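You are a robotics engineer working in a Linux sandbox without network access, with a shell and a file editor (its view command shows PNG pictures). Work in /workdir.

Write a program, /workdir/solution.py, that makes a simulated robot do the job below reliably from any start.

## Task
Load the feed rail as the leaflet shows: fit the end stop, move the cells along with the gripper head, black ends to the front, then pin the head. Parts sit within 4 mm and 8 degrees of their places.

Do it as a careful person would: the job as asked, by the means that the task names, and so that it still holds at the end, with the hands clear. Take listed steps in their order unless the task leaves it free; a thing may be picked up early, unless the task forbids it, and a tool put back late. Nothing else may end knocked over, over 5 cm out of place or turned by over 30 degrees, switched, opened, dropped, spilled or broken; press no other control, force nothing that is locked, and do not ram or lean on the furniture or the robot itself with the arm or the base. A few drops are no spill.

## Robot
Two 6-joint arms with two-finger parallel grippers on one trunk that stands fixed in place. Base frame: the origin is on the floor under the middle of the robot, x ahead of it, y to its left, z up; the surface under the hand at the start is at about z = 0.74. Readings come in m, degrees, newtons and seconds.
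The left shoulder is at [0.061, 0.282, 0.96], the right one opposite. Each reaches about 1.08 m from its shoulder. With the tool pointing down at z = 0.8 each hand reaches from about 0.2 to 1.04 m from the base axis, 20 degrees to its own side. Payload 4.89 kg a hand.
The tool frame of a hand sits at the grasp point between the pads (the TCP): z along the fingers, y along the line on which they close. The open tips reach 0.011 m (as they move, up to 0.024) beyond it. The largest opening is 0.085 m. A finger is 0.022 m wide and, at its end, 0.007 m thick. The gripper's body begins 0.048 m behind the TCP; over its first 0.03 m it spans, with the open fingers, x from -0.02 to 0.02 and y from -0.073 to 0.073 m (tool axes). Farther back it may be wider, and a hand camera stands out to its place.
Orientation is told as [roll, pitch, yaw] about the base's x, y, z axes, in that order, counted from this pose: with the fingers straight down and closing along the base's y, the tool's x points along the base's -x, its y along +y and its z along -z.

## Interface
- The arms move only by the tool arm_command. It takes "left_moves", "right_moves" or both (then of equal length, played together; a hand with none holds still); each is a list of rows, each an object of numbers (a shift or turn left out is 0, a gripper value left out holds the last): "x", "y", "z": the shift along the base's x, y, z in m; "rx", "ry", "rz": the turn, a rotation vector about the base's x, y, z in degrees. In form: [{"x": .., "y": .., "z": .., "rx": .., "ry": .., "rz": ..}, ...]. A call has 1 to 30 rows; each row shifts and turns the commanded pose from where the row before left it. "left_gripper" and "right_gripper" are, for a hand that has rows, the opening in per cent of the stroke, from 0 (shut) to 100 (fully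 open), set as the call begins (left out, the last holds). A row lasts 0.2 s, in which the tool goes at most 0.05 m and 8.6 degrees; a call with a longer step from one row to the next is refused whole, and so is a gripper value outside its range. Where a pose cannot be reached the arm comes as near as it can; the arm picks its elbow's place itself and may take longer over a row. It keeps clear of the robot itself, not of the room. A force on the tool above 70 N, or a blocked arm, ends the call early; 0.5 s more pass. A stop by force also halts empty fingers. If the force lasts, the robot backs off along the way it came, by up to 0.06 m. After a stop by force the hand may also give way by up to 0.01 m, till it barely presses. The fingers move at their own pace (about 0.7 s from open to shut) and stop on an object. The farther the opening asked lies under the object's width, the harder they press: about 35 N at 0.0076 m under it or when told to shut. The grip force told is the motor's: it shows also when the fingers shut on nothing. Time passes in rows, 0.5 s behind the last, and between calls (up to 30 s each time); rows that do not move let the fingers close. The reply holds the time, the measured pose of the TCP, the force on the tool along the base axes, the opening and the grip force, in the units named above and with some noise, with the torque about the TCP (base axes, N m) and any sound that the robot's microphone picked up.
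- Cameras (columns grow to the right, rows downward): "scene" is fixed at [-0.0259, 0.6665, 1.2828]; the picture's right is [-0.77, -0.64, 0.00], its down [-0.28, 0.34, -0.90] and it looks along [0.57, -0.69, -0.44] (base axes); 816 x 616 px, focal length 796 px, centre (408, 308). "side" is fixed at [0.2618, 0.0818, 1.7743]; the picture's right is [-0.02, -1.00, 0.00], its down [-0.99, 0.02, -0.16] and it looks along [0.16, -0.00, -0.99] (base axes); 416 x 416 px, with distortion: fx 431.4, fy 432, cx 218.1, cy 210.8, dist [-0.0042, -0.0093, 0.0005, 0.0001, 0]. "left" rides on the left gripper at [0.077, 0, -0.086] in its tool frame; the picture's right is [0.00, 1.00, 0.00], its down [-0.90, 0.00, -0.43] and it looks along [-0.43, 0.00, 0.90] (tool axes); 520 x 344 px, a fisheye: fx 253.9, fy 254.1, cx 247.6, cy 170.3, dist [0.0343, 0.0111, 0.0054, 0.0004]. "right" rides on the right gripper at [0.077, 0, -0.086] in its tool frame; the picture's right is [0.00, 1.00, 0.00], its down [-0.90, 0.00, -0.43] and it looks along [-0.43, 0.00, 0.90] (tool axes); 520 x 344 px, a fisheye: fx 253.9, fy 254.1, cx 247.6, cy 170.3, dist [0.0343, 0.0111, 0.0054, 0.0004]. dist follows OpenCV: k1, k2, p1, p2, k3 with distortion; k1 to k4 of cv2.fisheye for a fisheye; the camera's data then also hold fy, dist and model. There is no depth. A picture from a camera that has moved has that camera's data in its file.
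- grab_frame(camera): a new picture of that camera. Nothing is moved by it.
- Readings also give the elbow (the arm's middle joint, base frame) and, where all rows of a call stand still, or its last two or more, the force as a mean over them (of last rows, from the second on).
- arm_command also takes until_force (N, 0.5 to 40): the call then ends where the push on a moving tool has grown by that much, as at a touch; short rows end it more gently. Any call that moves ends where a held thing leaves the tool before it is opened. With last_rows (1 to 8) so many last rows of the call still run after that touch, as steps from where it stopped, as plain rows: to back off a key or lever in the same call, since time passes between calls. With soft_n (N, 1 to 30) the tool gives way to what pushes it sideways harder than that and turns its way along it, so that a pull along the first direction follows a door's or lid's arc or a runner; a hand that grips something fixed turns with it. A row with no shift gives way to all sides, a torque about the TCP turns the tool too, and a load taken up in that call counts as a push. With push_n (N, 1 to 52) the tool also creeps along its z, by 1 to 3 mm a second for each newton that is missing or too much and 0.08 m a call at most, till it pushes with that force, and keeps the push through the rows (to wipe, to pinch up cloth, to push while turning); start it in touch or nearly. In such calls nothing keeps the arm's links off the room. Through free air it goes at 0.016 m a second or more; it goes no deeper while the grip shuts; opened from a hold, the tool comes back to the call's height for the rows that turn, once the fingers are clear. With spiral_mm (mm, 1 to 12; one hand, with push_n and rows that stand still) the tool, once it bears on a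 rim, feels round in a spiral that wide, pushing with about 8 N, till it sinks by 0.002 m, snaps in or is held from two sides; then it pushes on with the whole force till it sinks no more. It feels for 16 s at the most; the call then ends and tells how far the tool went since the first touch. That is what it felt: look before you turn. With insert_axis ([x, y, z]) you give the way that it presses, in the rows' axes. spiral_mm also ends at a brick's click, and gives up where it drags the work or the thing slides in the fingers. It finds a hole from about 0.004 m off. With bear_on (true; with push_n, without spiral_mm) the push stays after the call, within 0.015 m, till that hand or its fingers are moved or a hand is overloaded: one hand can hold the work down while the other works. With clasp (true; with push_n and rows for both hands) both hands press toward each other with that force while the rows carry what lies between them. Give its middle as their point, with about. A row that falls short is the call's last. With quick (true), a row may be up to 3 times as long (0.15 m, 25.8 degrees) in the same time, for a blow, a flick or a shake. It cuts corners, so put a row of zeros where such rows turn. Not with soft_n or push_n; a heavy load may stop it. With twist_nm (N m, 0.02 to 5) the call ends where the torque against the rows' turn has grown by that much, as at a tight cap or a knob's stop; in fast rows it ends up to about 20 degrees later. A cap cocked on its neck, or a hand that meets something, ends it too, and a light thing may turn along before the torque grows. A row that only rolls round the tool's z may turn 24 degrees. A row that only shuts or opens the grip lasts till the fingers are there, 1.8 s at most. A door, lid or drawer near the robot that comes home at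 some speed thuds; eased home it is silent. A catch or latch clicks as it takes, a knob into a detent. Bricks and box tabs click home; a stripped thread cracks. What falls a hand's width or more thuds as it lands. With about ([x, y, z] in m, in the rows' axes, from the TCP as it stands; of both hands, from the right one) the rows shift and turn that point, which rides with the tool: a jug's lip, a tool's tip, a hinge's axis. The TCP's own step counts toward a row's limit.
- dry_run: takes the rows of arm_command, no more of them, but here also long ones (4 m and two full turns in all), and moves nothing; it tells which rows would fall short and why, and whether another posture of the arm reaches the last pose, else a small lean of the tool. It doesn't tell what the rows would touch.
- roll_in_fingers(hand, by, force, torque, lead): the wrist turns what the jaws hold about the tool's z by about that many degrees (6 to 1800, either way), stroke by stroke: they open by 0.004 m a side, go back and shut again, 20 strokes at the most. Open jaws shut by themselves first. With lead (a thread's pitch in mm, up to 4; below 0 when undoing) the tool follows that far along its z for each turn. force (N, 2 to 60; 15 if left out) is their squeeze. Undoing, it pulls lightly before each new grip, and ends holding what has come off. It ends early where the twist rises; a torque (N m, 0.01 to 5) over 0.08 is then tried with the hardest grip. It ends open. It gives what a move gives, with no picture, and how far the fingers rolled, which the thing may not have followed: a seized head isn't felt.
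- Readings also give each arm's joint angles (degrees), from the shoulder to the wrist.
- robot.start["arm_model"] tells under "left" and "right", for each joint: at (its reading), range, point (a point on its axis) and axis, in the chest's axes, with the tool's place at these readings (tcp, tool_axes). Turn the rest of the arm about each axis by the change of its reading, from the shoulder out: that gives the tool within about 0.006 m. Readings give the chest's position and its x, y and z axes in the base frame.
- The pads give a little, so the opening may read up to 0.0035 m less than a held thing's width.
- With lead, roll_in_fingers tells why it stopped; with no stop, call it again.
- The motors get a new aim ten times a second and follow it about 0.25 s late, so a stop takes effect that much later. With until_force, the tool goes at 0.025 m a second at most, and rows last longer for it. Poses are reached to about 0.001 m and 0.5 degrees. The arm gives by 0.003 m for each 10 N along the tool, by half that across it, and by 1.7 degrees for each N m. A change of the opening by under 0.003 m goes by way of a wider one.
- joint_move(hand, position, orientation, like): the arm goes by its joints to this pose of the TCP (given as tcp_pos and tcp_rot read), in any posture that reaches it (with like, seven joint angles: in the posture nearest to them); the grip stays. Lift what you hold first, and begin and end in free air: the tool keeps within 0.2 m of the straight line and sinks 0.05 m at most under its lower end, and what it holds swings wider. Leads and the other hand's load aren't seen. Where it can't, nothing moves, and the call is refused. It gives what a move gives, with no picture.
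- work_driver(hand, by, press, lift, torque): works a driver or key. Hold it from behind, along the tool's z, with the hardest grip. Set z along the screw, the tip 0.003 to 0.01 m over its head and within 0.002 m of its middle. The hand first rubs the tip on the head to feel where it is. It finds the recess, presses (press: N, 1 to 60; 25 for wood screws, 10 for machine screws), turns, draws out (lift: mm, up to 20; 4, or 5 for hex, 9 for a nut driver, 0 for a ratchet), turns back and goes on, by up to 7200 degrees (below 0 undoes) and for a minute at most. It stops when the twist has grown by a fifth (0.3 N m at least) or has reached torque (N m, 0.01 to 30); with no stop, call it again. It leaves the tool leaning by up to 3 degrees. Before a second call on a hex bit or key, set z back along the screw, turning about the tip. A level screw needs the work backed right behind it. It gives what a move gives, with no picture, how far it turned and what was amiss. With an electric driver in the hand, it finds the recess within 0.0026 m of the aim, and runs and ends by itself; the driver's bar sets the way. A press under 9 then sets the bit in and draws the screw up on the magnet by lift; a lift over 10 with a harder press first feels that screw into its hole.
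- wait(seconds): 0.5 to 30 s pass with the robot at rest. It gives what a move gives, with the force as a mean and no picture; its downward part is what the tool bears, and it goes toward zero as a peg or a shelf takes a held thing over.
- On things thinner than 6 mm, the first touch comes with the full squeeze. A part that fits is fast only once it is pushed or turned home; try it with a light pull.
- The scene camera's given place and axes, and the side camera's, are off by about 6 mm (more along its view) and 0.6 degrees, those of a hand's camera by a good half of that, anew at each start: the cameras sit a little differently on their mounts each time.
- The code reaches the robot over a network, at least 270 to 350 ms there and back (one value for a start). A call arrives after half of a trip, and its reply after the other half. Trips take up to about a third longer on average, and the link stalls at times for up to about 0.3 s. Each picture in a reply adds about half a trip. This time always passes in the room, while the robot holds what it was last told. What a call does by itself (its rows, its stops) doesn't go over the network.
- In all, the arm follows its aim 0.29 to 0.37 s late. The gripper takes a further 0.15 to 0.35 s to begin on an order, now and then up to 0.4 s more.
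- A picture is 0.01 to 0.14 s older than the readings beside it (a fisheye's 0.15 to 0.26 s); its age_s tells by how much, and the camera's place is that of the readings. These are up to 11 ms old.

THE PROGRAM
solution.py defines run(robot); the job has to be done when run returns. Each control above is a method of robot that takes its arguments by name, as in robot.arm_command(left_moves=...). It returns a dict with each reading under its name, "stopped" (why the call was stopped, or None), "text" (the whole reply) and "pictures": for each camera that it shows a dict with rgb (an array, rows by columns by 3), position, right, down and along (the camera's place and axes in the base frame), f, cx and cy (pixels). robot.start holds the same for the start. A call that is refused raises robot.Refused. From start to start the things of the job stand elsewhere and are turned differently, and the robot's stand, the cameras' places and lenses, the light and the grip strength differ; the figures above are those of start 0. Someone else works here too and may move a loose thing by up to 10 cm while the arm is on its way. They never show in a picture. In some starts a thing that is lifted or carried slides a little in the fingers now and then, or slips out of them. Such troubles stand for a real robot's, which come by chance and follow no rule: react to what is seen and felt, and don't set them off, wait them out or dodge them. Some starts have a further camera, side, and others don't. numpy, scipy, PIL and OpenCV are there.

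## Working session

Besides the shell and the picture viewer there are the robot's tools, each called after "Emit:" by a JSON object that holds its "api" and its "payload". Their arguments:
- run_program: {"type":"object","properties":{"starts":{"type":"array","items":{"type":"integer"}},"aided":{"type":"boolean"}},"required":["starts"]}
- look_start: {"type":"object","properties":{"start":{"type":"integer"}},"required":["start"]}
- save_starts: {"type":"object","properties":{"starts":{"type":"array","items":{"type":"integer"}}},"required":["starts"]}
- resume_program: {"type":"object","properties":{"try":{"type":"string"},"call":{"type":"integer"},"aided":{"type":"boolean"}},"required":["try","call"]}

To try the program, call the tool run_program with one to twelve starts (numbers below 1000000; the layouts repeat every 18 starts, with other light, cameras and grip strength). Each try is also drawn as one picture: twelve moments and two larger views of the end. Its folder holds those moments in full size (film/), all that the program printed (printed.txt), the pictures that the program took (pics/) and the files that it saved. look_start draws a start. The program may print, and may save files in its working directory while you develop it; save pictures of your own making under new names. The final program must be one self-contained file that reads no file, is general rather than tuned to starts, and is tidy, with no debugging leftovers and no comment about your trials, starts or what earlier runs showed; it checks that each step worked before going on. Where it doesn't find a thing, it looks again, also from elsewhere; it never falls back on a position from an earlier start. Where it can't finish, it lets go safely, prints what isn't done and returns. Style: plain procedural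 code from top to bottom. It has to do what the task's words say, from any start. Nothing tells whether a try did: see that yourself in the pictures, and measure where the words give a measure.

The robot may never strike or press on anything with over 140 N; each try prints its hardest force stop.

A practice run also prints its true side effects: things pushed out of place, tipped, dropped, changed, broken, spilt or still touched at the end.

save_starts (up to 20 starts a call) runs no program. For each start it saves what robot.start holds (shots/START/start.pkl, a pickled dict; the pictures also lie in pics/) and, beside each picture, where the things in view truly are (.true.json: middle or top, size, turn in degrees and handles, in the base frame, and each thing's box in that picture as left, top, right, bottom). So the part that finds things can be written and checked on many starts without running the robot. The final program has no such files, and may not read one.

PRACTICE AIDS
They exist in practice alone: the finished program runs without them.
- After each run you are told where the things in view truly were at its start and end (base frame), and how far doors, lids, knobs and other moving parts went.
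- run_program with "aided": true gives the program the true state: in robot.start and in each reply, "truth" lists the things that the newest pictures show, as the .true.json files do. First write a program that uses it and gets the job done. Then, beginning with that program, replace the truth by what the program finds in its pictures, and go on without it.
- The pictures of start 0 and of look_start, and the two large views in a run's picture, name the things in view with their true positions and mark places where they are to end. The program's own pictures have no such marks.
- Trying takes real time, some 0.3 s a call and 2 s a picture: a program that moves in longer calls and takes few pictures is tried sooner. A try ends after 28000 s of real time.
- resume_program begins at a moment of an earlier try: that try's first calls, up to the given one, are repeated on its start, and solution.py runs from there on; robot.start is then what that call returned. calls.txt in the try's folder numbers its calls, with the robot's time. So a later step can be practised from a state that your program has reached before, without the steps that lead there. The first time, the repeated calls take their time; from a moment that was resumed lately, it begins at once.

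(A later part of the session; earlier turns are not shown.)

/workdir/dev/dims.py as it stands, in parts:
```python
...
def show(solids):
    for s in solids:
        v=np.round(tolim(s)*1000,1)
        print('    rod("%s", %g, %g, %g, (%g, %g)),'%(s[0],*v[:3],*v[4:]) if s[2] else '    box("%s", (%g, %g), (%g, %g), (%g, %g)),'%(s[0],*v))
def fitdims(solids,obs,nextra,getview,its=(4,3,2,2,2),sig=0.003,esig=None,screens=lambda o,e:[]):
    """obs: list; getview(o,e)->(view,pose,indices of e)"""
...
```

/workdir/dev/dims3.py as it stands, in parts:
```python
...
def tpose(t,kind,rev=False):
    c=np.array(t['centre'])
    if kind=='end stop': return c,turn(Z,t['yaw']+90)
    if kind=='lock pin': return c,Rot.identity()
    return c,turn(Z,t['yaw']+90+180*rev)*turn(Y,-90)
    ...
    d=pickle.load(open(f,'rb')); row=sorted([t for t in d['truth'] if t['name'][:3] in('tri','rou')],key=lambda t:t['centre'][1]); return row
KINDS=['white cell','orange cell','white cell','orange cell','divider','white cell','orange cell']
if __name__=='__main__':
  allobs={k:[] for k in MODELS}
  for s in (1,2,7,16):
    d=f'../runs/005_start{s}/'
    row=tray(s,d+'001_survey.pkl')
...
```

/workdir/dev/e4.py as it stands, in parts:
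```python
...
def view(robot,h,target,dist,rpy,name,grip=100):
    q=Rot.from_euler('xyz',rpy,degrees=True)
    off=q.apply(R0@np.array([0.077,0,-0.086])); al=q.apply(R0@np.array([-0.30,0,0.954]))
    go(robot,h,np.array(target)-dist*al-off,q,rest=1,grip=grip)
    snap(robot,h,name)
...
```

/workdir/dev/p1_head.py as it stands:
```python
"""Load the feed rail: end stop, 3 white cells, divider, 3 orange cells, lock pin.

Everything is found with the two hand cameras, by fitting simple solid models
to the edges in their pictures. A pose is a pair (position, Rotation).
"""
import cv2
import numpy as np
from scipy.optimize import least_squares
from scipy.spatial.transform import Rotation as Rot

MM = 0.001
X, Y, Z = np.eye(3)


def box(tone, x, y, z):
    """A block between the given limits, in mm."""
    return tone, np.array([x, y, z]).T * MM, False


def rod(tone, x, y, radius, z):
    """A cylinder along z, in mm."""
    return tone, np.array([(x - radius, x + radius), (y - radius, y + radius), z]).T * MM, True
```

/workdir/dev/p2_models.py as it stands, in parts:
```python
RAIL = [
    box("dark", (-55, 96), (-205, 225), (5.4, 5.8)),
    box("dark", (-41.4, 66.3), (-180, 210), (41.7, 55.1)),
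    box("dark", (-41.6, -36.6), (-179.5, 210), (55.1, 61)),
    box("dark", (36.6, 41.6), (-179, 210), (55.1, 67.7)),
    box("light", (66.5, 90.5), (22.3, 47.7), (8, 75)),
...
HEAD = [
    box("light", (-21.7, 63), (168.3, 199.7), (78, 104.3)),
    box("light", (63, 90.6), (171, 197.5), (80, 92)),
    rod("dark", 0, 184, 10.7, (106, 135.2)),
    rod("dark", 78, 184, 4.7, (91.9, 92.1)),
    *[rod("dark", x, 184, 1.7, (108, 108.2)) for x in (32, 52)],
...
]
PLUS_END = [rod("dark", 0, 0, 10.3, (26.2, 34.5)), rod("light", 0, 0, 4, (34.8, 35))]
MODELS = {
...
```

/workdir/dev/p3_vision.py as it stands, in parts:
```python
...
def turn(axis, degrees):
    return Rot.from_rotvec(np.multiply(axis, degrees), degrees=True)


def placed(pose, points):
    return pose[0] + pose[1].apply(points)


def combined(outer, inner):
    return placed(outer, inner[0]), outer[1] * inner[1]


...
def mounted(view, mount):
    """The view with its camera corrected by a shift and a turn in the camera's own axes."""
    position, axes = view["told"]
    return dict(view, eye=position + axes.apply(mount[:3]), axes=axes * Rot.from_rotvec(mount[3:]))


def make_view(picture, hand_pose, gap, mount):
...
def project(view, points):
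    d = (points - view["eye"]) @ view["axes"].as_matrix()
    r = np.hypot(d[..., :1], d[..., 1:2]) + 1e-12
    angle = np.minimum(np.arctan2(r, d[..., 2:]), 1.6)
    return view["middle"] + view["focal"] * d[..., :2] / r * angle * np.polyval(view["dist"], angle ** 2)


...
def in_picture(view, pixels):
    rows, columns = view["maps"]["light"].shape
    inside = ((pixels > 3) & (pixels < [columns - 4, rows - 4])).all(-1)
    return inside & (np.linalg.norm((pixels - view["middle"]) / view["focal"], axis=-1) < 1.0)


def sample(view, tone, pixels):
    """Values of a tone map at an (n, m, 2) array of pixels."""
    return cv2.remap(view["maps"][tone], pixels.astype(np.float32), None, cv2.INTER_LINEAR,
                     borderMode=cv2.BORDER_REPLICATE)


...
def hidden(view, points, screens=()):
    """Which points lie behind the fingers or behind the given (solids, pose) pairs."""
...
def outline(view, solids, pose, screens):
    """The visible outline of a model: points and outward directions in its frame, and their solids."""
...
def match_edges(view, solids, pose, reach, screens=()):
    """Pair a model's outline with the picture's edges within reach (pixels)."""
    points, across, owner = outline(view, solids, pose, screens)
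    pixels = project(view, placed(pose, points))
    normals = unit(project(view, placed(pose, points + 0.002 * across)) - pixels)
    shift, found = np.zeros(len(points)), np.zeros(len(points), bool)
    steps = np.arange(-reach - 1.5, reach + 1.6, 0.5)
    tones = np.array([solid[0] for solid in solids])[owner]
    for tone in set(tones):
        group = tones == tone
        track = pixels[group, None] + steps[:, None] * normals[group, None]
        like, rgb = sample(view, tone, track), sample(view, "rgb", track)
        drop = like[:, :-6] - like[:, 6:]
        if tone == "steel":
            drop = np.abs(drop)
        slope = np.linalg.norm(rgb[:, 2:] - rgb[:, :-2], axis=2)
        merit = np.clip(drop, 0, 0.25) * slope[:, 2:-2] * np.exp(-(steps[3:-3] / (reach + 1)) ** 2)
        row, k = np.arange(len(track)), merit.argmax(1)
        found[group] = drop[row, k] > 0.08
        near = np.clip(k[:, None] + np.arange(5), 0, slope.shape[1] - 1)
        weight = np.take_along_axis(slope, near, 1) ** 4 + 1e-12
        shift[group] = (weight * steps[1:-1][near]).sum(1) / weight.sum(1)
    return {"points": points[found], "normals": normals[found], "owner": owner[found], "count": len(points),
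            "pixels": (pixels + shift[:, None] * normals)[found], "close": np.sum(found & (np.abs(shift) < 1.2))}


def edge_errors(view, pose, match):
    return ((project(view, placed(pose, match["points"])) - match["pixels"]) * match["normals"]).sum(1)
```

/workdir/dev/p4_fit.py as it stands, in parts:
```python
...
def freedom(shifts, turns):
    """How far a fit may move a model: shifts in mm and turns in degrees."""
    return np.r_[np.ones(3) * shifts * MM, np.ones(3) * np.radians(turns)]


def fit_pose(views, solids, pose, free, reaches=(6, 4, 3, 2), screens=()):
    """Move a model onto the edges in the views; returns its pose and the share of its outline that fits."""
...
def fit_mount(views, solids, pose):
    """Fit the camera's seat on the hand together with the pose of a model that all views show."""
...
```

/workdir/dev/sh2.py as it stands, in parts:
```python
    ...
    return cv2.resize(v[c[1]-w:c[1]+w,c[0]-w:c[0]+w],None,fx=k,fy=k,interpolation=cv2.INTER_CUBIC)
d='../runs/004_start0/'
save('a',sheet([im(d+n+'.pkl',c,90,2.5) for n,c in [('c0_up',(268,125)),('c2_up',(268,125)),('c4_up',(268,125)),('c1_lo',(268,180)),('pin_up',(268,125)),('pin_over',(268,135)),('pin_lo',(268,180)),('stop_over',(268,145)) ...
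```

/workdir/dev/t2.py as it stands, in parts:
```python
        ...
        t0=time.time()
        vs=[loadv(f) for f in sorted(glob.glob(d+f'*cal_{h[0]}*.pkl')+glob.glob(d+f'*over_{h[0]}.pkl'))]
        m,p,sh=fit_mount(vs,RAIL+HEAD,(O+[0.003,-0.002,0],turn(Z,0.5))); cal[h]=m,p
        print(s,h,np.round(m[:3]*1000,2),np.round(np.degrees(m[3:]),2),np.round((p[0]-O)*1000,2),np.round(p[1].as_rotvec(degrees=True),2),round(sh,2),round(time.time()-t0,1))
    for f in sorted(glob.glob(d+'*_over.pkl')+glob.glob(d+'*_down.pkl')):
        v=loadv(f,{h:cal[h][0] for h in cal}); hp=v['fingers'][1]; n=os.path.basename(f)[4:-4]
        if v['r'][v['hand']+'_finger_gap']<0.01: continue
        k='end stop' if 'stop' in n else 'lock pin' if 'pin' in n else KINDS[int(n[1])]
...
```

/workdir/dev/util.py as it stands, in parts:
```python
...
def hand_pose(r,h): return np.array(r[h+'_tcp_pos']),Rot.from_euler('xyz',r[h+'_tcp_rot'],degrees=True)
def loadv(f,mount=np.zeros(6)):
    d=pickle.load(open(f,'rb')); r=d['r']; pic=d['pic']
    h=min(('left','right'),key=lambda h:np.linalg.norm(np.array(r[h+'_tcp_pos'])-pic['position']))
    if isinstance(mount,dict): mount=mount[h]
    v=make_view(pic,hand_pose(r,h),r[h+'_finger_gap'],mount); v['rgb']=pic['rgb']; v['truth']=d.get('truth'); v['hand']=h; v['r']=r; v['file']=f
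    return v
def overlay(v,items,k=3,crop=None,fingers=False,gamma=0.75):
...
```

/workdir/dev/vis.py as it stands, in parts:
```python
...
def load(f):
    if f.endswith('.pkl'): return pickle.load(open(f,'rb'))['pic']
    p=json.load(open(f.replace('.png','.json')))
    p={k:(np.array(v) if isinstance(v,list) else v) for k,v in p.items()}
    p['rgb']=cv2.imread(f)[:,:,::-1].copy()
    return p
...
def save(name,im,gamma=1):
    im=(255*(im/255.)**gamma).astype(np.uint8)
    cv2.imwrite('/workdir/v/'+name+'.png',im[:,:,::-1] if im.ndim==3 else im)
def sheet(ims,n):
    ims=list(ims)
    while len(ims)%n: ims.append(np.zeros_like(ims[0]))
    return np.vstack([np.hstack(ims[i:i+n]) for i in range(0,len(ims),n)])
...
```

View /workdir/v/a.png

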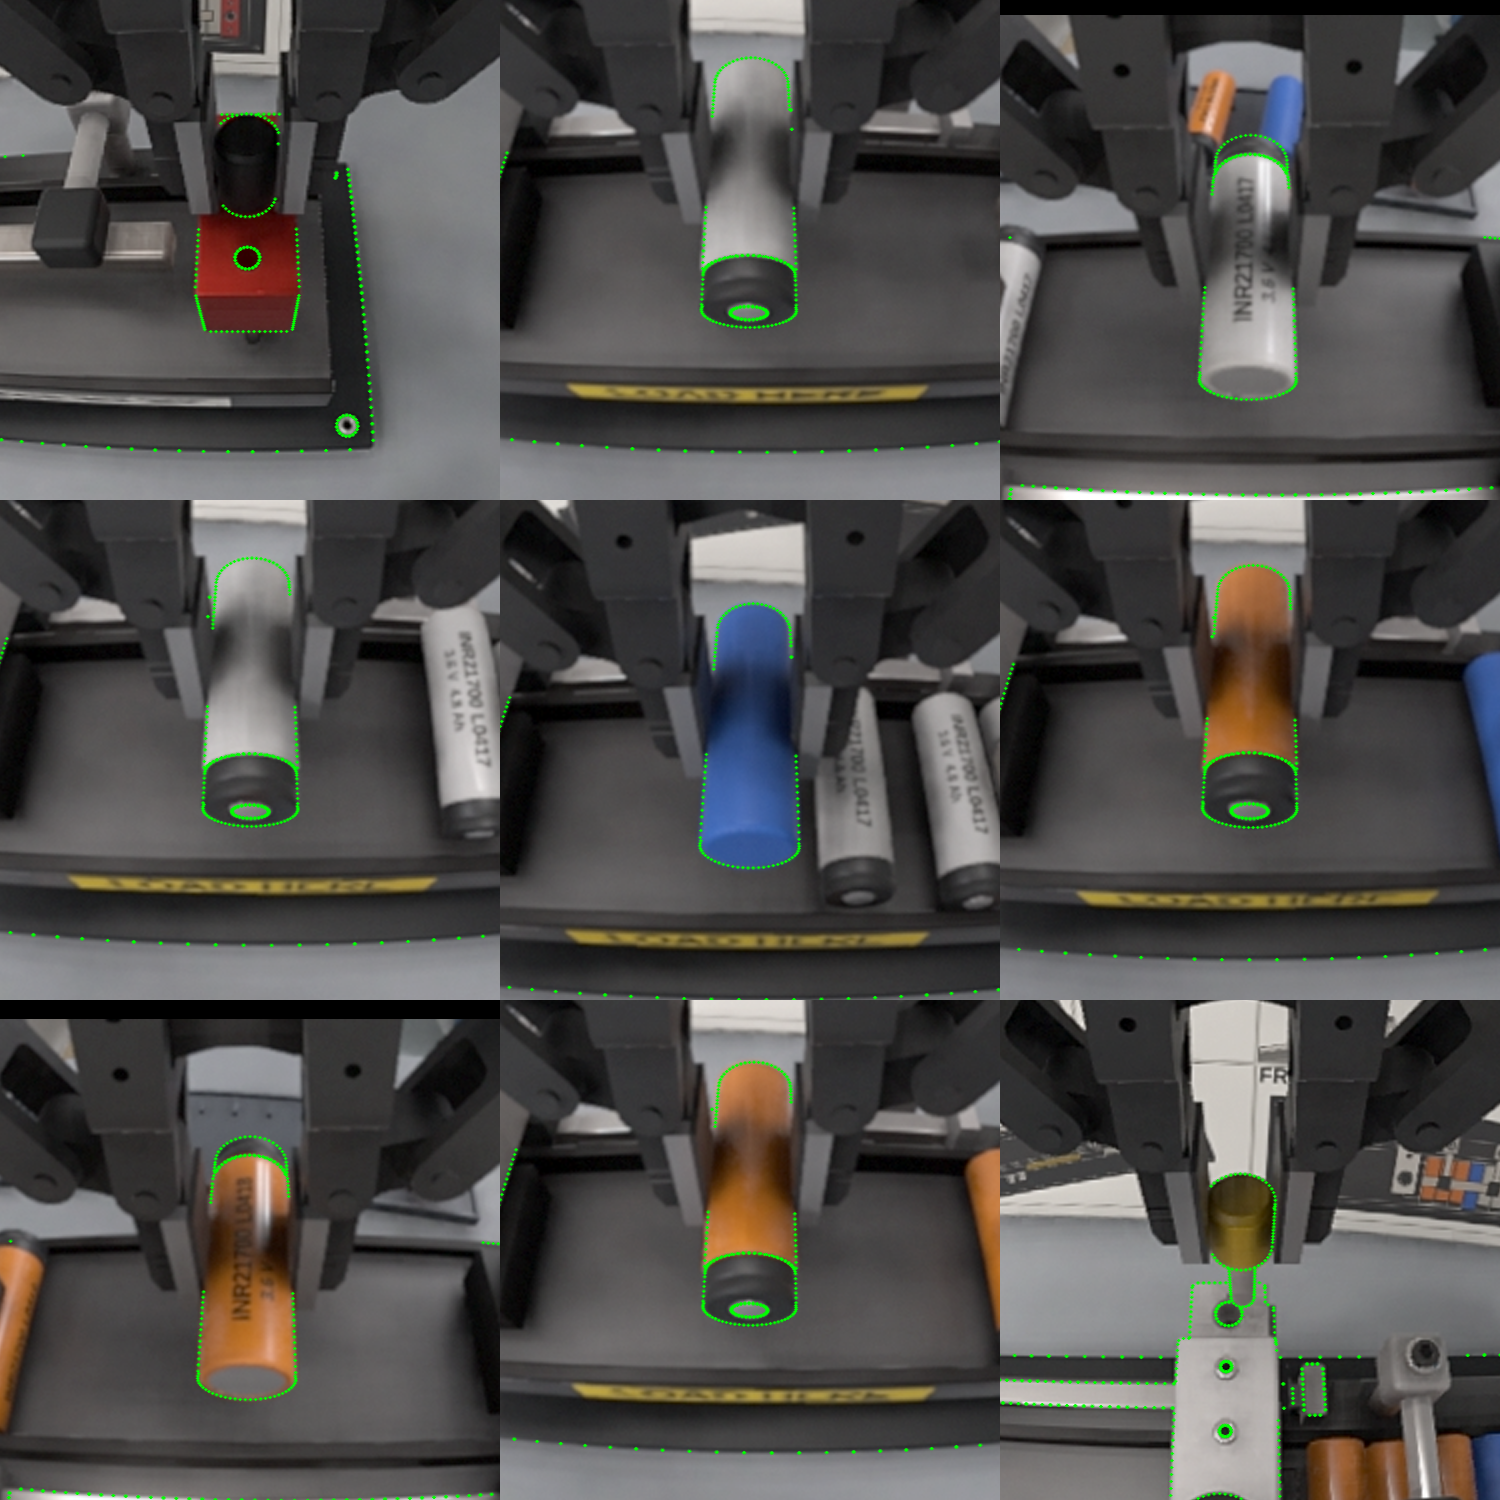

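```bash
cd /workdir/dev; export OMP_NUM_THREADS=1; cat > t3.py <<'E'
from dims3 import *
HX={0:(0.555,0.182),1:(0.605,0.182),2:(0.505,0.182),7:(0.605,0.182),16:(0.805,0.182)}
if not os.path.exists('cal.pkl'):
    C={}
    for s in (0,1,2,7,16):
        d=f'../runs/005_start{s}/' if s else '../runs/004_start0/'; O=np.array([HX[s][0]-0.0228,HX[s][1]-0.182,0.74])
        for h in ('left','right'):
            vs=[loadv(f) for f in sorted(glob.glob(d+f'*cal_{h[0]}*.pkl')+glob.glob(d+f'*over_{h[0]}.pkl'))]
            C[s,h]=fit_mount(vs,RAIL+HEAD,(O,turn(Z,0)))[:2]+(O,)
    pickle.dump(C,open('cal.pkl','wb'))
C=pickle.load(open('cal.pkl','rb'))
def inhand():
  out=[]
  for s in (1,2,7,16):
    d=f'../runs/005_start{s}/'
    for f in sorted(glob.glob(d+'*_over.pkl')+glob.glob(d+'*_down.pkl')+glob.glob(d+'*_up.pkl')):
        v=loadv(f,{h:C[s,h][0] for h in('left','right')}); hp=v['fingers'][1]; n=os.path.basename(f)[4:-4]; _,r0,O=C[s,v['hand']]
        if v['r'][v['hand']+'_finger_gap']<0.01: continue
        k='end stop' if 'stop' in n else 'lock pin' if 'pin' in n else KINDS[int(n[1])]
        if k=='end stop': held=(np.array([0,0,-0.028]),Rot.identity()); fr=freedom((3,.5,3),(1,5,3))
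        elif k=='lock pin': held=(np.array([0,0,-0.0345]),Rot.identity()); fr=freedom((2,.5,2),(.5,2,0))
        else: held=(np.array([0,0,-0.016]),turn(Z,180*(n[1] in '23'))*turn(Y,-90)); fr=freedom((2,.5,3),(1,4,0))
        p,sh=fit_pose([v],MODELS[k],combined(hp,held),fr)
        t=min([t for t in v['truth'] if t['name'][:3] in('tri','rou','end','loc')],key=lambda t:np.linalg.norm(np.array(t['centre'])-p[0]))
        tt=placed(r0,np.array(t['centre'])-O)
        if sh>0.6: out.append((s,n,k,v,p,tt,t,hp,held))
  return out
def report(D):
    G={}
    for s,n,k,v,p,tt,t,hp,held in D:
        if 'up' in n: continue
        G.setdefault((k,n[1] in '23'),[]).append(np.r_[hp[1].inv().apply(p[0]-tt)*1000,(hp[1].inv()*p[1]*held[1].inv()).as_rotvec(degrees=True)[1]])
    for k,e in G.items(): print(k,len(e),np.round(np.mean(e,0),2),np.round(np.std(e,0),2))
if __name__=='__main__':
  D=inhand(); report(D)
  for ks in (['white cell'],['orange cell'],['divider'],['lock pin'],['end stop']):
    obs=[(v,(tt,hp[1]*held[1] if abs(t['tilt']%90)<1 and k!='end stop' else p[1])) for s,n,k,v,p,tt,t,hp,held in D if k in ks]
    cur,e=fitdims(MODELS[ks[0]],obs,0,lambda o,e:(o[0],o[1],[]),its=(4,3,2,2),esig=np.zeros(0)); show(cur)
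E
python t3.py
```

```text
('end stop', False) 4 [0.24 0.41 0.74 1.14] [0.27 0.15 0.34 0.54]
('white cell', False) 16 [0.06 0.39 0.59 0.42] [0.4  0.28 0.41 0.99]
('white cell', True) 8 [-2.05  0.2   1.75  0.65] [0.4  0.44 0.6  0.27]
('divider', False) 8 [-0.31  0.23  0.98  1.25] [0.46 0.16 0.35 0.78]
('orange cell', False) 16 [-0.15  0.37  0.37  0.43] [0.41 0.34 0.39 0.32]
('orange cell', True) 8 [-1.53 -0.    1.76  1.86] [0.83 0.43 0.94 1.18]
('lock pin', False) 4 [ 0.75  0.24 -1.19 -0.27] [0.42 0.28 0.47 1.11]
4 6706 0.80262612710539
3 5053 0.7488339664738787
2 6299 0.7060305232121489
2 4942 0.7093070325265205
[(0, 2852, 0.75), (1, 2090, 0.66)]
    rod("white", -0.4, 0.2, 11, (-35, 25.9)),
    rod("dark", 0.6, 0.4, 10.1, (25.8, 34.4)),
    rod("light", 0, 0, 4, (34.8, 35)),
4 6856 0.7503775108646538
3 6719 0.7121792051481948
2 6650 0.6833284358667278
2 6643 0.6803400384302015
[(0, 3022, 0.72), (1, 2139, 0.66), (2, 1482, 0.64)]
    rod("orange", -0.1, 0.1, 10.7, (-34.5, 26.1)),
    rod("dark", 0.6, 0.3, 10.1, (26, 34.6)),
    rod("light", 3.2, 0.4, 4.3, (35.7, 35.9)),
4 1238 0.5899138974444202
3 1224 0.564399248560361
2 1219 0.5546187692364306
2 1219 0.5545454763396422
[(0, 1219, 0.55)]
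    rod("blue", -0.2, 0.4, 10.7, (-34.7, 34)),
4 633 0.5740672158757532
3 637 0.5227394073334592
2 634 0.5134002106862292
2 629 0.5239071025717793
[(0, 378, 0.49), (1, 251, 0.57)]
    rod("yellow", -0.8, 0.2, 8.5, (7.3, 26)),
    rod("steel", 0.4, 0.2, 4, (-25.4, 6)),
4 1166 0.42779337702049125
3 1169 0.41621352959864616
2 849 0.40280320396018
2 853 0.3900552311604844
[(0, 609, 0.37), (1, 244, 0.47)]
    box("red", (-29.6, 29.1), (-12.4, 13), (-25.2, 3)),
    rod("dark", 0, 0, 7.6, (3.5, 25)),
    rod("dark", -20, 0, 3.1, (1.8, 2)),
    rod("dark", 20, 0, 3.1, (1.8, 2)),
```

```bash
cd /workdir/dev; export OMP_NUM_THREADS=1; cat > t4.py <<'E'
from t3 import *
D=inhand()
def redo(models):
    out=[]
    for s,n,k,v,p,tt,t,hp,held in D:
        if 'up' in n or k not in models: continue
        fr=freedom((3,.5,3),(1,5,3)) if k=='end stop' else freedom((2,.5,2),(.5,2,0)) if k=='lock pin' else freedom((2,.5,3),(1,4,0))
        out.append((s,n,k,v,fit_pose([v],models[k],combined(hp,held),fr)[0],tt,t,hp,held))
    report(out)
for a,b,r,r2,c,bz in [(-35,26,10.7,10.2,34.4,35.2),(-35.3,26.3,10.7,10.2,34.6,35.2),(-35.5,26.5,10.7,10.4,34.6,35.2)]:
    P=[rod("dark",0,0,r2,(b,c)),rod("light",0,0,4.2,(c,bz))]
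    print(a,b,r,r2,c,bz)
    redo({'white cell':[rod("white",0,0,r,(a,b)),*P],'orange cell':[rod("orange",0,0,r,(a,b)),*P]})
redo({'divider':[rod("blue",0,0,10.7,(-34.7,34.7))],'lock pin':[rod("yellow",0,0,8.6,(7,26)),rod("steel",0,0,4,(-25.5,7))],
 "end stop": [box("red", (-29.6, 29.6), (-12.7, 12.7), (-25.5, 2.3)), rod("dark", 0, 0, 7.7, (2.3, 25)),*[rod("dark", x, 0, 3.1, (2.3, 2.5)) for x in (-20, 20)]]})
E
python t4.py
```

```text
-35 26 10.7 10.2 34.4 35.2
('white cell', False) 16 [ 0.13  0.34  0.87 -0.3 ] [0.71 0.32 2.86 2.09]
('white cell', True) 8 [-0.46  0.25  0.1   0.03] [0.41 0.45 0.58 0.32]
('orange cell', False) 16 [ 0.31  0.37 -0.9   0.24] [0.98 0.34 1.75 2.46]
('orange cell', True) 8 [-0.04  0.05  0.15  1.02] [0.7  0.43 0.9  1.38]
-35.3 26.3 10.7 10.2 34.6 35.2
('white cell', False) 16 [0.19 0.34 0.89 0.19] [0.77 0.32 2.92 1.98]
('white cell', True) 8 [-0.1   0.26 -0.21  0.58] [0.41 0.44 0.56 0.36]
('orange cell', False) 16 [ 0.43  0.37 -0.96  0.7 ] [1.04 0.34 1.82 2.46]
('orange cell', True) 8 [ 0.25  0.06 -0.15  1.43] [0.65 0.42 0.87 1.46]
-35.5 26.5 10.7 10.4 34.6 35.2
('white cell', False) 16 [0.42 0.36 0.5  0.08] [0.81 0.32 3.   1.86]
('white cell', True) 8 [ 0.11  0.25 -0.32  0.91] [0.41 0.44 0.57 0.37]
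('orange cell', False) 16 [ 0.47  0.41 -0.95  1.16] [0.41 0.34 0.42 0.28]
('orange cell', True) 8 [ 0.46  0.05 -0.28  1.8 ] [0.65 0.42 0.88 1.39]
('end stop', False) 4 [0.33 0.46 0.09 0.97] [0.26 0.17 0.36 0.59]
('divider', False) 8 [ 0.84  0.27 -0.63  0.94] [0.46 0.16 0.34 0.8 ]
('lock pin', False) 4 [ 0.01  0.28 -0.68 -1.15] [0.42 0.31 0.42 1.02]
```

```bash
cd /workdir/dev; export OMP_NUM_THREADS=1; python - <<'E'
import pickle,glob,os
for s in (1,2):
  print(s)
  for f in sorted(glob.glob(f'../runs/005_start{s}/*_c?_*.pkl')+glob.glob(f'../runs/005_start{s}/*pushed*')):
    if 'hi' in f or 'lo' in f or 'up' in f or 'down' in f: continue
    d=pickle.load(open(f,'rb'))
    print(os.path.basename(f),d['r']['time'],[(round(t['centre'][1]*1000),round(t['centre'][2]*1000)-740) for t in sorted(d['truth'],key=lambda t:t['centre'][1]) if t['name'][:3] in('tri','rou') and t['centre'][2]>0.79])
E
grep push ../runs/005_start[12]/printed.txt
```

```text
1
021_c0_over.pkl 91.1 [(83, 100)]
023_c0_done.pkl 105.2 [(85, 67)]
027_c2_over.pkl 147.5 [(-1, 67), (85, 98)]
029_c2_done.pkl 163.9 [(-1, 67), (85, 73)]
033_c5_over.pkl 203.6 [(-9, 67), (19, 73), (84, 96)]
035_c5_done.pkl 217.8 [(-9, 67), (19, 73), (87, 67)]
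036_pushed5.pkl 239.7 [(-9, 67), (17, 67), (53, 67)]
040_c4_over.pkl 258.3 [(-9, 67), (17, 67), (53, 67), (83, 101)]
042_c4_done.pkl 272.5 [(-9, 67), (14, 67), (36, 67), (85, 67)]
046_c1_over.pkl 313.0 [(-64, 67), (-43, 67), (-22, 67), (0, 67), (86, 99)]
048_c1_done.pkl 327.0 [(-64, 67), (-43, 67), (-22, 67), (0, 67), (85, 67)]
049_pushed1.pkl 350.4 [(-88, 67), (-66, 67), (-45, 67), (-22, 67), (0, 67)]
053_c3_over.pkl 372.4 [(-88, 67), (-66, 67), (-45, 67), (-22, 67), (0, 67), (85, 98)]
055_c3_done.pkl 389.9 [(-88, 67), (-66, 67), (-45, 67), (-22, 67), (0, 67), (86, 67)]
059_c6_over.pkl 429.4 [(-111, 67), (-89, 67), (-67, 67), (-46, 67), (-22, 67), (-1, 67), (85, 98)]
061_c6_done.pkl 442.1 [(-111, 67), (-89, 67), (-67, 67), (-46, 67), (-22, 67), (-1, 67), (83, 67)]
062_pushed6.pkl 462.9 [(-128, 67), (-106, 67), (-85, 67), (-64, 67), (-42, 67), (-21, 67), (0, 67)]
2
021_c0_over.pkl 89.7 [(86, 99)]
023_c0_done.pkl 104.1 [(84, 67)]
027_c2_over.pkl 147.1 [(-6, 67), (86, 98)]
029_c2_done.pkl 163.9 [(-6, 67), (85, 67)]
033_c5_over.pkl 202.9 [(-22, 67), (0, 67), (84, 100)]
035_c5_done.pkl 217.8 [(-22, 67), (0, 67), (85, 67)]
036_pushed5.pkl 241.5 [(-98, 67), (-27, 67), (-5, 67)]
040_c4_over.pkl 261.0 [(-98, 67), (-27, 67), (-5, 67), (86, 99)]
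042_c4_done.pkl 275.1 [(-98, 67), (-27, 67), (-5, 67), (85, 67)]
046_c1_over.pkl 312.6 [(-98, 67), (-44, 67), (-23, 67), (0, 67), (85, 99)]
048_c1_done.pkl 325.1 [(-98, 67), (-44, 67), (-23, 67), (0, 67), (85, 67)]
049_pushed1.pkl 348.5 [(-98, 67), (-72, 67), (-50, 67), (-23, 67), (-1, 67)]
053_c3_over.pkl 370.1 [(-98, 67), (-72, 67), (-50, 67), (-23, 67), (-1, 67), (85, 98)]
055_c3_done.pkl 387.7 [(-98, 67), (-72, 67), (-50, 67), (-23, 67), (-1, 67), (85, 67)]
059_c6_over.pkl 427.4 [(-124, 67), (-89, 67), (-65, 67), (-44, 67), (-22, 67), (0, 67), (85, 98)]
061_c6_done.pkl 440.2 [(-124, 67), (-89, 67), (-65, 67), (-44, 67), (-22, 67), (0, 67), (84, 73)]
062_pushed6.pkl 460.6 [(-124, 67), (-91, 67), (-69, 67), (-48, 67), (-26, 67), (-5, 67), (19, 73)]
../runs/005_start1/printed.txt:  push [0.5833, 0.0348, 0.873] [-0.5, 10.8, -0.5]
../runs/005_start1/printed.txt:  push [0.5816, 0.0531, 0.8722] [-3.4, 2.7, -0.7]
../runs/005_start1/printed.txt:  push [0.5821, 0.0734, 0.8726] [-0.1, 4.6, 0.1]
../runs/005_start1/printed.txt:  push [0.5822, 0.0346, 0.8724] [-3.7, 5.7, 0.6]
../runs/005_start1/printed.txt:  push [0.5825, 0.0348, 0.8729] [-0.7, 6.8, 1.1]
../runs/005_start1/printed.txt:  push [0.5816, 0.0348, 0.8745] [-6.7, 8.6, 3.8]
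../runs/005_start1/printed.txt:  push [0.5818, 0.0343, 0.8745] [-2.3, 9.4, 5.8]
../runs/005_start2/printed.txt:  push [0.4827, 0.0346, 0.8725] [0.6, 8.8, 0.6]
../runs/005_start2/printed.txt:  push [0.4813, 0.0346, 0.8731] [-2.9, 6.1, 1.3]
../runs/005_start2/printed.txt:  push [0.483, 0.0349, 0.8731] [2.0, 7.8, 0.9]
../runs/005_start2/printed.txt:  push [0.4825, 0.0348, 0.8721] [-1.8, 7.4, -0.3]
../runs/005_start2/printed.txt:  push [0.4826, 0.0346, 0.8732] [-1.7, 9.6, 0.8]
../runs/005_start2/printed.txt:  push [0.4827, 0.0347, 0.8734] [1.6, 9.1, 0.4]
../runs/005_start2/printed.txt:  push [0.4818, 0.0532, 0.8735] [-2.7, 2.3, 0.5]
```

```bash
cd /workdir/dev; export OMP_NUM_THREADS=1; python - <<'E'
s=open('p2_models.py').read()
i=s.index('PLUS_END')
s=s[:i]+'''PLUS_END = [rod("dark", 0, 0, 10.2, (26, 34.4)), rod("light", 0, 0, 4.1, (34.9, 35.1))]
MODELS = {
    "end stop": [box("red", (-29.6, 29.6), (-12.7, 12.7), (-25.5, 2.3)), rod("dark", 0, 0, 7.7, (2.3, 25)),
                 *[rod("dark", x, 0, 3.1, (2.3, 2.5)) for x in (-20, 20)]],
    "white cell": [rod("white", 0, 0, 10.7, (-35.1, 26)), *PLUS_END],
    "orange cell": [rod("orange", 0, 0, 10.7, (-35, 26)), *PLUS_END],
    "divider": [rod("blue", 0, 0, 10.6, (-34.5, 34.5))],
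    "lock pin": [rod("yellow", 0, 0, 8.6, (7, 25.8)), rod("steel", 0, 0, 4, (-25.7, 7))],
}


'''
open('p2_models.py','w').write(s)
E
cat > p4_fit.py <<'E'


def nudged(pose, change):
    """The pose after a shift and a turn (radians) about its own origin."""
    return pose[0] + change[:3], Rot.from_rotvec(change[3:]) * pose[1]


def freedom(shifts, turns, frame=UPRIGHT):
    """How far a fit may move a model along the axes of a frame: shifts in mm and turns in degrees."""
    return np.kron(np.eye(2), frame.as_matrix()) * np.r_[np.ones(3) * shifts * MM, np.ones(3) * np.radians(turns)]


def fit_edges(scene, solids, size, reaches, screens=()):
    """Find the numbers x for which the (view, pose) pairs scene(x) lay a model on the pictures' edges.

    Returns x and the share of the model's outline that then fits.
    """
    def errors(x):
        pixels = np.concatenate([edge_errors(view, pose, m) for (view, pose), m in zip(scene(x), matches)])
        return np.r_[x, np.sign(pixels) * np.sqrt(np.log1p((4 * pixels / reach) ** 2))]

    x = np.zeros(size)
    for reach in reaches:
        matches = [match_edges(view, solids, pose, reach, screens) for view, pose in scene(x)]
        x = least_squares(errors, x, max_nfev=4).x
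    return x, sum(m["close"] for m in matches) / (sum(m["count"] for m in matches) + 3)


def fit_pose(view, solids, guesses, free, screens=(), reach=8):
    """The pose that fits best when starting from each of the guesses, and its share of fitting outline."""
    best = guesses[0], 0
    for guess in guesses:
        x, share = fit_edges(lambda x: [(view, nudged(guess, free @ x))], solids, 6, (reach, 4, 3, 2, 2), screens)
        if share > best[1]:
            best = nudged(guess, free @ x), share
        if share > 0.85:
            break
    return best


def fit_mount(views, solids, pose):
    """Fit the camera's seat on the hand together with the pose of a model that all views show."""
    seat, free = freedom(4, 0.4), freedom(20, (0.05, 0.05, 5))
    x, share = fit_edges(lambda x: [(mounted(view, seat @ x[:6]), nudged(pose, free @ x[6:])) for view in views],
                         solids, 12, (10, 7, 4, 3, 2, 2))
    return seat @ x[:6], nudged(pose, free @ x[6:]), share


def patches(view, tone, length, width, height, least):
    """Level patches of a tone and size that stand out at this height: (point, yaw), the clearest first."""
    step = width / 7
    span = np.arange(-1, 1, step / min(1.5 * (view["eye"][2] - height), 0.6)) * min(1.5 * (view["eye"][2] - height), 0.6)
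    grid = np.stack(np.meshgrid(span + view["eye"][0], span + view["eye"][1], [height], indexing="ij"), -1)[:, :, 0]
    pixels = project(view, grid)
    seen = in_picture(view, pixels) & ~hidden(view, grid.reshape(-1, 3)).reshape(pixels.shape[:2])
    seen = seen.astype(np.float32)
    like = sample(view, tone, pixels) * seen

    def mean(kernel):
        kernel = (kernel / kernel.sum()).astype(np.float32)
        return cv2.filter2D(like, -1, kernel), cv2.filter2D(seen, -1, kernel)

    half = int(np.hypot(length, 2 * width) / 2 / step) + 3
    a, b = np.mgrid[-half:half + 1, -half:half + 1] * step
    yaws = np.arange(0, 180, 7.5 if length > 1.5 * width else 180)
    scores = []
    for yaw in np.radians(yaws):
        along, across = np.abs(a * np.cos(yaw) + b * np.sin(yaw)), np.abs(b * np.cos(yaw) - a * np.sin(yaw))
        beyond = np.maximum(along - length / 2, across - width / 2)
        (inner, inner_seen), (rim, rim_seen) = mean(beyond < 0), mean((beyond > 0.5 * step) & (beyond < 3 * step))
        scores.append((inner / (inner_seen + 0.01) - rim / (rim_seen + 0.01)) * (inner_seen > 0.7) * (rim_seen > 0.4))
    score, which = np.max(scores, 0), np.argmax(scores, 0)
    peaks = np.argwhere((score == cv2.dilate(score, np.ones((11, 11)))) & (score > least))
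    return [(grid[i, j], yaws[which[i, j]]) for i, j in sorted(peaks, key=lambda k: -score[tuple(k)])]


def rest_poses(kind, yaw):
    """The ways a part can rest: the height of its coloured body above the table, and its turn."""
    if kind == "end stop":
        poses = [(0.014, turn(Z, yaw) * turn(X, a)) for a in (0, 90, -90)]
        return poses + [(0.03, turn(Z, a) * turn(Y, 90)) for a in range(0, 360, 45)]
    if kind == "lock pin":
        return [(0.046, UPRIGHT)] + [(0.009, turn(Z, a) * turn(Y, 83)) for a in range(0, 360, 30)]
    return [(0.014, turn(Z, yaw + a) * turn(Y, 90)) for a in ((0,) if kind == "divider" else (180, 0))]


def find_parts(view, kind, floor, allowed, screens):
    """The parts of a kind that rest at this height in the allowed places: (pose, share) pairs."""
    solids = MODELS[kind]
    tone, limits, _ = solids[0]
    width, _, length = np.sort(np.ptp(limits, axis=0))
    level = rest_poses(kind, 0)[0][0]
    found = []
    for point, yaw in [p for p in patches(view, tone, length, width, floor + level, 0.12) if allowed(p[0])][:6]:
        sight = point - view["eye"]
        guesses = [(point + sight * (height - level) / sight[2] - rotation.apply(limits.mean(0)), rotation)
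                   for height, rotation in rest_poses(kind, yaw)]
        pose, share = fit_pose(view, solids, guesses, freedom((6, 6, 3), (3, 3, 10)), screens)
        if share > 0.5:
            found.append((pose, share))
    return found


def rail_solids(slide):
    return RAIL + [(tone, limits - slide * Y, is_round) for tone, limits, is_round in HEAD]


def find_rail(view):
    """The pose of the rail, if the view shows it."""
    free = freedom((20, 20, 3), (0.05, 0.05, 5))
    for point, yaw in patches(view, "dark", 0.42, 0.15, TABLE + 0.02, 0.1)[:3]:
        guesses = [(point * [1, 1, 0] + TABLE * Z - turn(Z, yaw + a).apply([0.02, 0.01 + dy, 0]), turn(Z, yaw + a))
                   for dy in (0, -0.025, 0.025) for a in (-90, 90)]
        pose, share = fit_pose(view, rail_solids(0), guesses, free, reach=14)
        if share > 0.5:
            return pose
    return None
E
sed -i 's/^X, Y, Z = np.eye(3)$/X, Y, Z = np.eye(3)\nUPRIGHT = Rot.identity()\nTABLE = 0.74/' p1_head.py
python - <<'E'
s=open('p3_vision.py').read()
s=s.replace('''    return {"points": points[found], "normals": normals[found], "owner": owner[found], "count": len(points),
            "pixels": (pixels + shift[:, None] * normals)[found], "close": np.sum(found & (np.abs(shift) < 1.2))}
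''','''    worth = np.where(tones == "steel", 0.3, 1)
    return {"points": points[found], "normals": normals[found], "owner": owner[found], "count": worth.sum(),
            "pixels": (pixels + shift[:, None] * normals)[found], "close": worth[found & (np.abs(shift) < 1.2)].sum()}
''')
open('p3_vision.py','w').write(s)
E
cat > t5.py <<'E'
from util import *
import time,sys
sys.path.append('..')
import json
for s in range(18):
    st=pickle.load(open(f'../shots/{s}/start.pkl','rb'))
    T=[t for f in glob.glob(f'../shots/{s}/pics/*.true.json') for t in json.load(open(f))['things'] if 'head' in t['name']][0]
    O=np.array([T['centre'][0]-0.0228,T['centre'][1]-0.182,0.74]); out=[]
    for h in ('left','right'):
        t0=time.time()
        v=make_view(st['pictures'][h],hand_pose(st,h),st[h+'_finger_gap'],np.zeros(6)); p=find_rail(v)
        out.append((None if p is None else (np.round((p[0]-O)*1000,1).tolist(),round(p[1].as_rotvec(degrees=True)[2],1)),round(time.time()-t0,1)))
    print(s,O,out)
for s in (1,2,7,16):
    v=loadv(f'../runs/005_start{s}/001_survey.pkl'); print(find_rail(v)[0])
E
python t5.py
```

```text
0 [0.5322 0.     0.74  ] [(([2.1, -1.1, -3.3], np.float64(0.2)), 0.6), (([4.6, 0.0, -0.8], np.float64(-0.4)), 0.5)]
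1 [0.5822 0.     0.74  ] [(([0.8, 1.5, -1.6], np.float64(-0.0)), 0.6), (([2.2, 1.5, -1.4], np.float64(0.1)), 0.5)]
2 [0.4822 0.     0.74  ] [(([42.2, 855.5, 10.9], np.float64(-0.0)), 4.8), (([3.0, 0.8, -0.5], np.float64(0.0)), 2.1)]
3 [0.4822 0.     0.74  ] [(([38.8, 858.9, 8.3], np.float64(-0.0)), 3.4), (([1.6, -0.9, 7.6], np.float64(-0.0)), 0.6)]
4 [0.5822 0.     0.74  ] [(([-3.7, -1.9, 6.2], np.float64(0.3)), 0.6), (([-0.6, -5.8, -3.9], np.float64(0.2)), 2.9)]
5 [ 0.5322 -0.05    0.74  ] [(([1.4, 2.0, 6.6], np.float64(0.4)), 0.5), (([3.2, -0.7, -6.7], np.float64(0.2)), 0.5)]
6 [ 0.5322 -0.05    0.74  ] [(([2.4, 1.5, -2.0], np.float64(0.1)), 0.5), (([-1.7, -0.4, -2.2], np.float64(0.3)), 2.0)]
7 [0.5822 0.     0.74  ] [(([5.2, 1.2, 5.4], np.float64(0.4)), 0.5), (([1.4, 4.2, -2.7], np.float64(0.4)), 0.5)]
8 [0.4822 0.     0.74  ] [(None, 3.9), (([-0.5, -7.5, 3.1], np.float64(0.0)), 0.5)]
9 [0.5322 0.     0.74  ] [(([4.3, 1.2, -1.1], np.float64(0.4)), 0.5), (([1.3, -0.4, -1.3], np.float64(0.4)), 0.5)]
10 [0.4822 0.     0.74  ] [(([1.8, -2.1, -1.7], np.float64(0.3)), 0.6), (None, 5.0)]
11 [0.5822 0.     0.74  ] [(([0.4, -2.2, 0.5], np.float64(0.1)), 0.6), (([-5.8, -2.4, 2.3], np.float64(-0.1)), 0.6)]
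12 [ 0.5322 -0.1     0.74  ] [(([414.3, -173.7, 0.7], np.float64(1.8)), 5.6), (([-0.5, -2.0, 3.8], np.float64(-0.4)), 0.4)]
13 [0.5322 0.     0.74  ] [(None, 4.8), (([-1.1, -4.7, 3.2], np.float64(0.4)), 0.5)]
14 [0.4822 0.     0.74  ] [(([42.8, 20.0, 0.1], np.float64(-179.8)), 2.0), (([2.7, 0.1, -1.4], np.float64(-0.1)), 2.1)]
15 [ 0.5322 -0.05    0.74  ] [(([-5.9, -4.4, -3.6], np.float64(-0.0)), 0.5), (([-4.1, -3.9, 1.9], np.float64(0.1)), 0.5)]
16 [0.7822 0.     0.74  ] [(([-3.3, 0.0, 0.3], np.float64(-0.1)), 0.5), (([-2.2, 2.9, 2.2], np.float64(0.0)), 0.5)]
17 [0.5822 0.     0.74  ] [(([-0.6, -2.6, -1.3], np.float64(-0.0)), 0.5), (([-2.0, -3.5, -2.3], np.float64(0.1)), 1.1)]
[0.58418564 0.00139072 0.73813973]Traceback (most recent call last):
  File "/workdir/dev/t5.py", line 15, in <module>
    v=loadv(f'../runs/005_start{s}/001_survey.pkl'); print(find_rail(v)[0])
                                                           ~~~~~~~~~~~~^^^
TypeError: 'NoneType' object is not subscriptable
```

```bash
cd /workdir/dev; export OMP_NUM_THREADS=1; cat > t6.py <<'E'
from util import *
import json
ims=[]
def go(v,O):
    free = freedom((20, 20, 3), (0.05, 0.05, 5))
    P=patches(v, "dark", 0.42, 0.15, TABLE + 0.02, 0.1)[:3]
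    print([(np.round((p-O)*1000).tolist(),float(y)) for p,y in P])
    p,sh=fit_pose(v,rail_solids(0),[(O,UPRIGHT)],free,reach=14); print('  true',sh,match_edges(v,rail_solids(0),p,2)['count'])
    ims.append(overlay(v,[(rail_solids(0),p,[])],1.4,fingers=True))
for s,h in [(2,'left'),(8,'left'),(10,'right'),(12,'left'),(14,'left')]:
    st=pickle.load(open(f'../shots/{s}/start.pkl','rb'))
    T=[t for f in glob.glob(f'../shots/{s}/pics/*.true.json') for t in json.load(open(f))['things'] if 'head' in t['name']][0]
    O=np.array([T['centre'][0]-0.0228,T['centre'][1]-0.182,0.74])
    v=make_view(st['pictures'][h],hand_pose(st,h),st[h+'_finger_gap'],np.zeros(6)); v['rgb']=st['pictures'][h]['rgb']; go(v,O)
go(loadv('../runs/005_start2/001_survey.pkl'),np.array([0.4822,0,0.74]))
save('a',sheet(ims,2))
E
python t6.py
```

```text
[([25.0, -89.0, 20.0], 90.0), ([346.0, 468.0, 20.0], 82.5), ([67.0, 854.0, 20.0], 90.0)]
  true 0.963076923076923 647.0
[([101.0, -56.0, 20.0], 37.5), ([166.0, 458.0, 20.0], 172.5)]
  true 0.9549071618037135 751.0
[([-7.0, 143.0, 20.0], 22.5), ([550.0, -157.0, 20.0], 0.0), ([314.0, -93.0, 20.0], 120.0)]
  true 0.9310897435897436 621.0
[([53.0, -13.0, 20.0], 142.5), ([310.0, 544.0, 20.0], 37.5), ([417.0, -163.0, 20.0], 90.0)]
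  true 0.97 497.0
[([12.0, 17.0, 20.0], 97.5), ([569.0, 124.0, 20.0], 90.0), ([291.0, 531.0, 20.0], 37.5)]
  true 0.9755351681957186 651.0
[([94.0, -106.0, 20.0], 45.0), ([94.0, 44.0, 20.0], 135.0), ([480.0, -234.0, 20.0], 142.5)]
  true 0.9585987261146497 625.0
```

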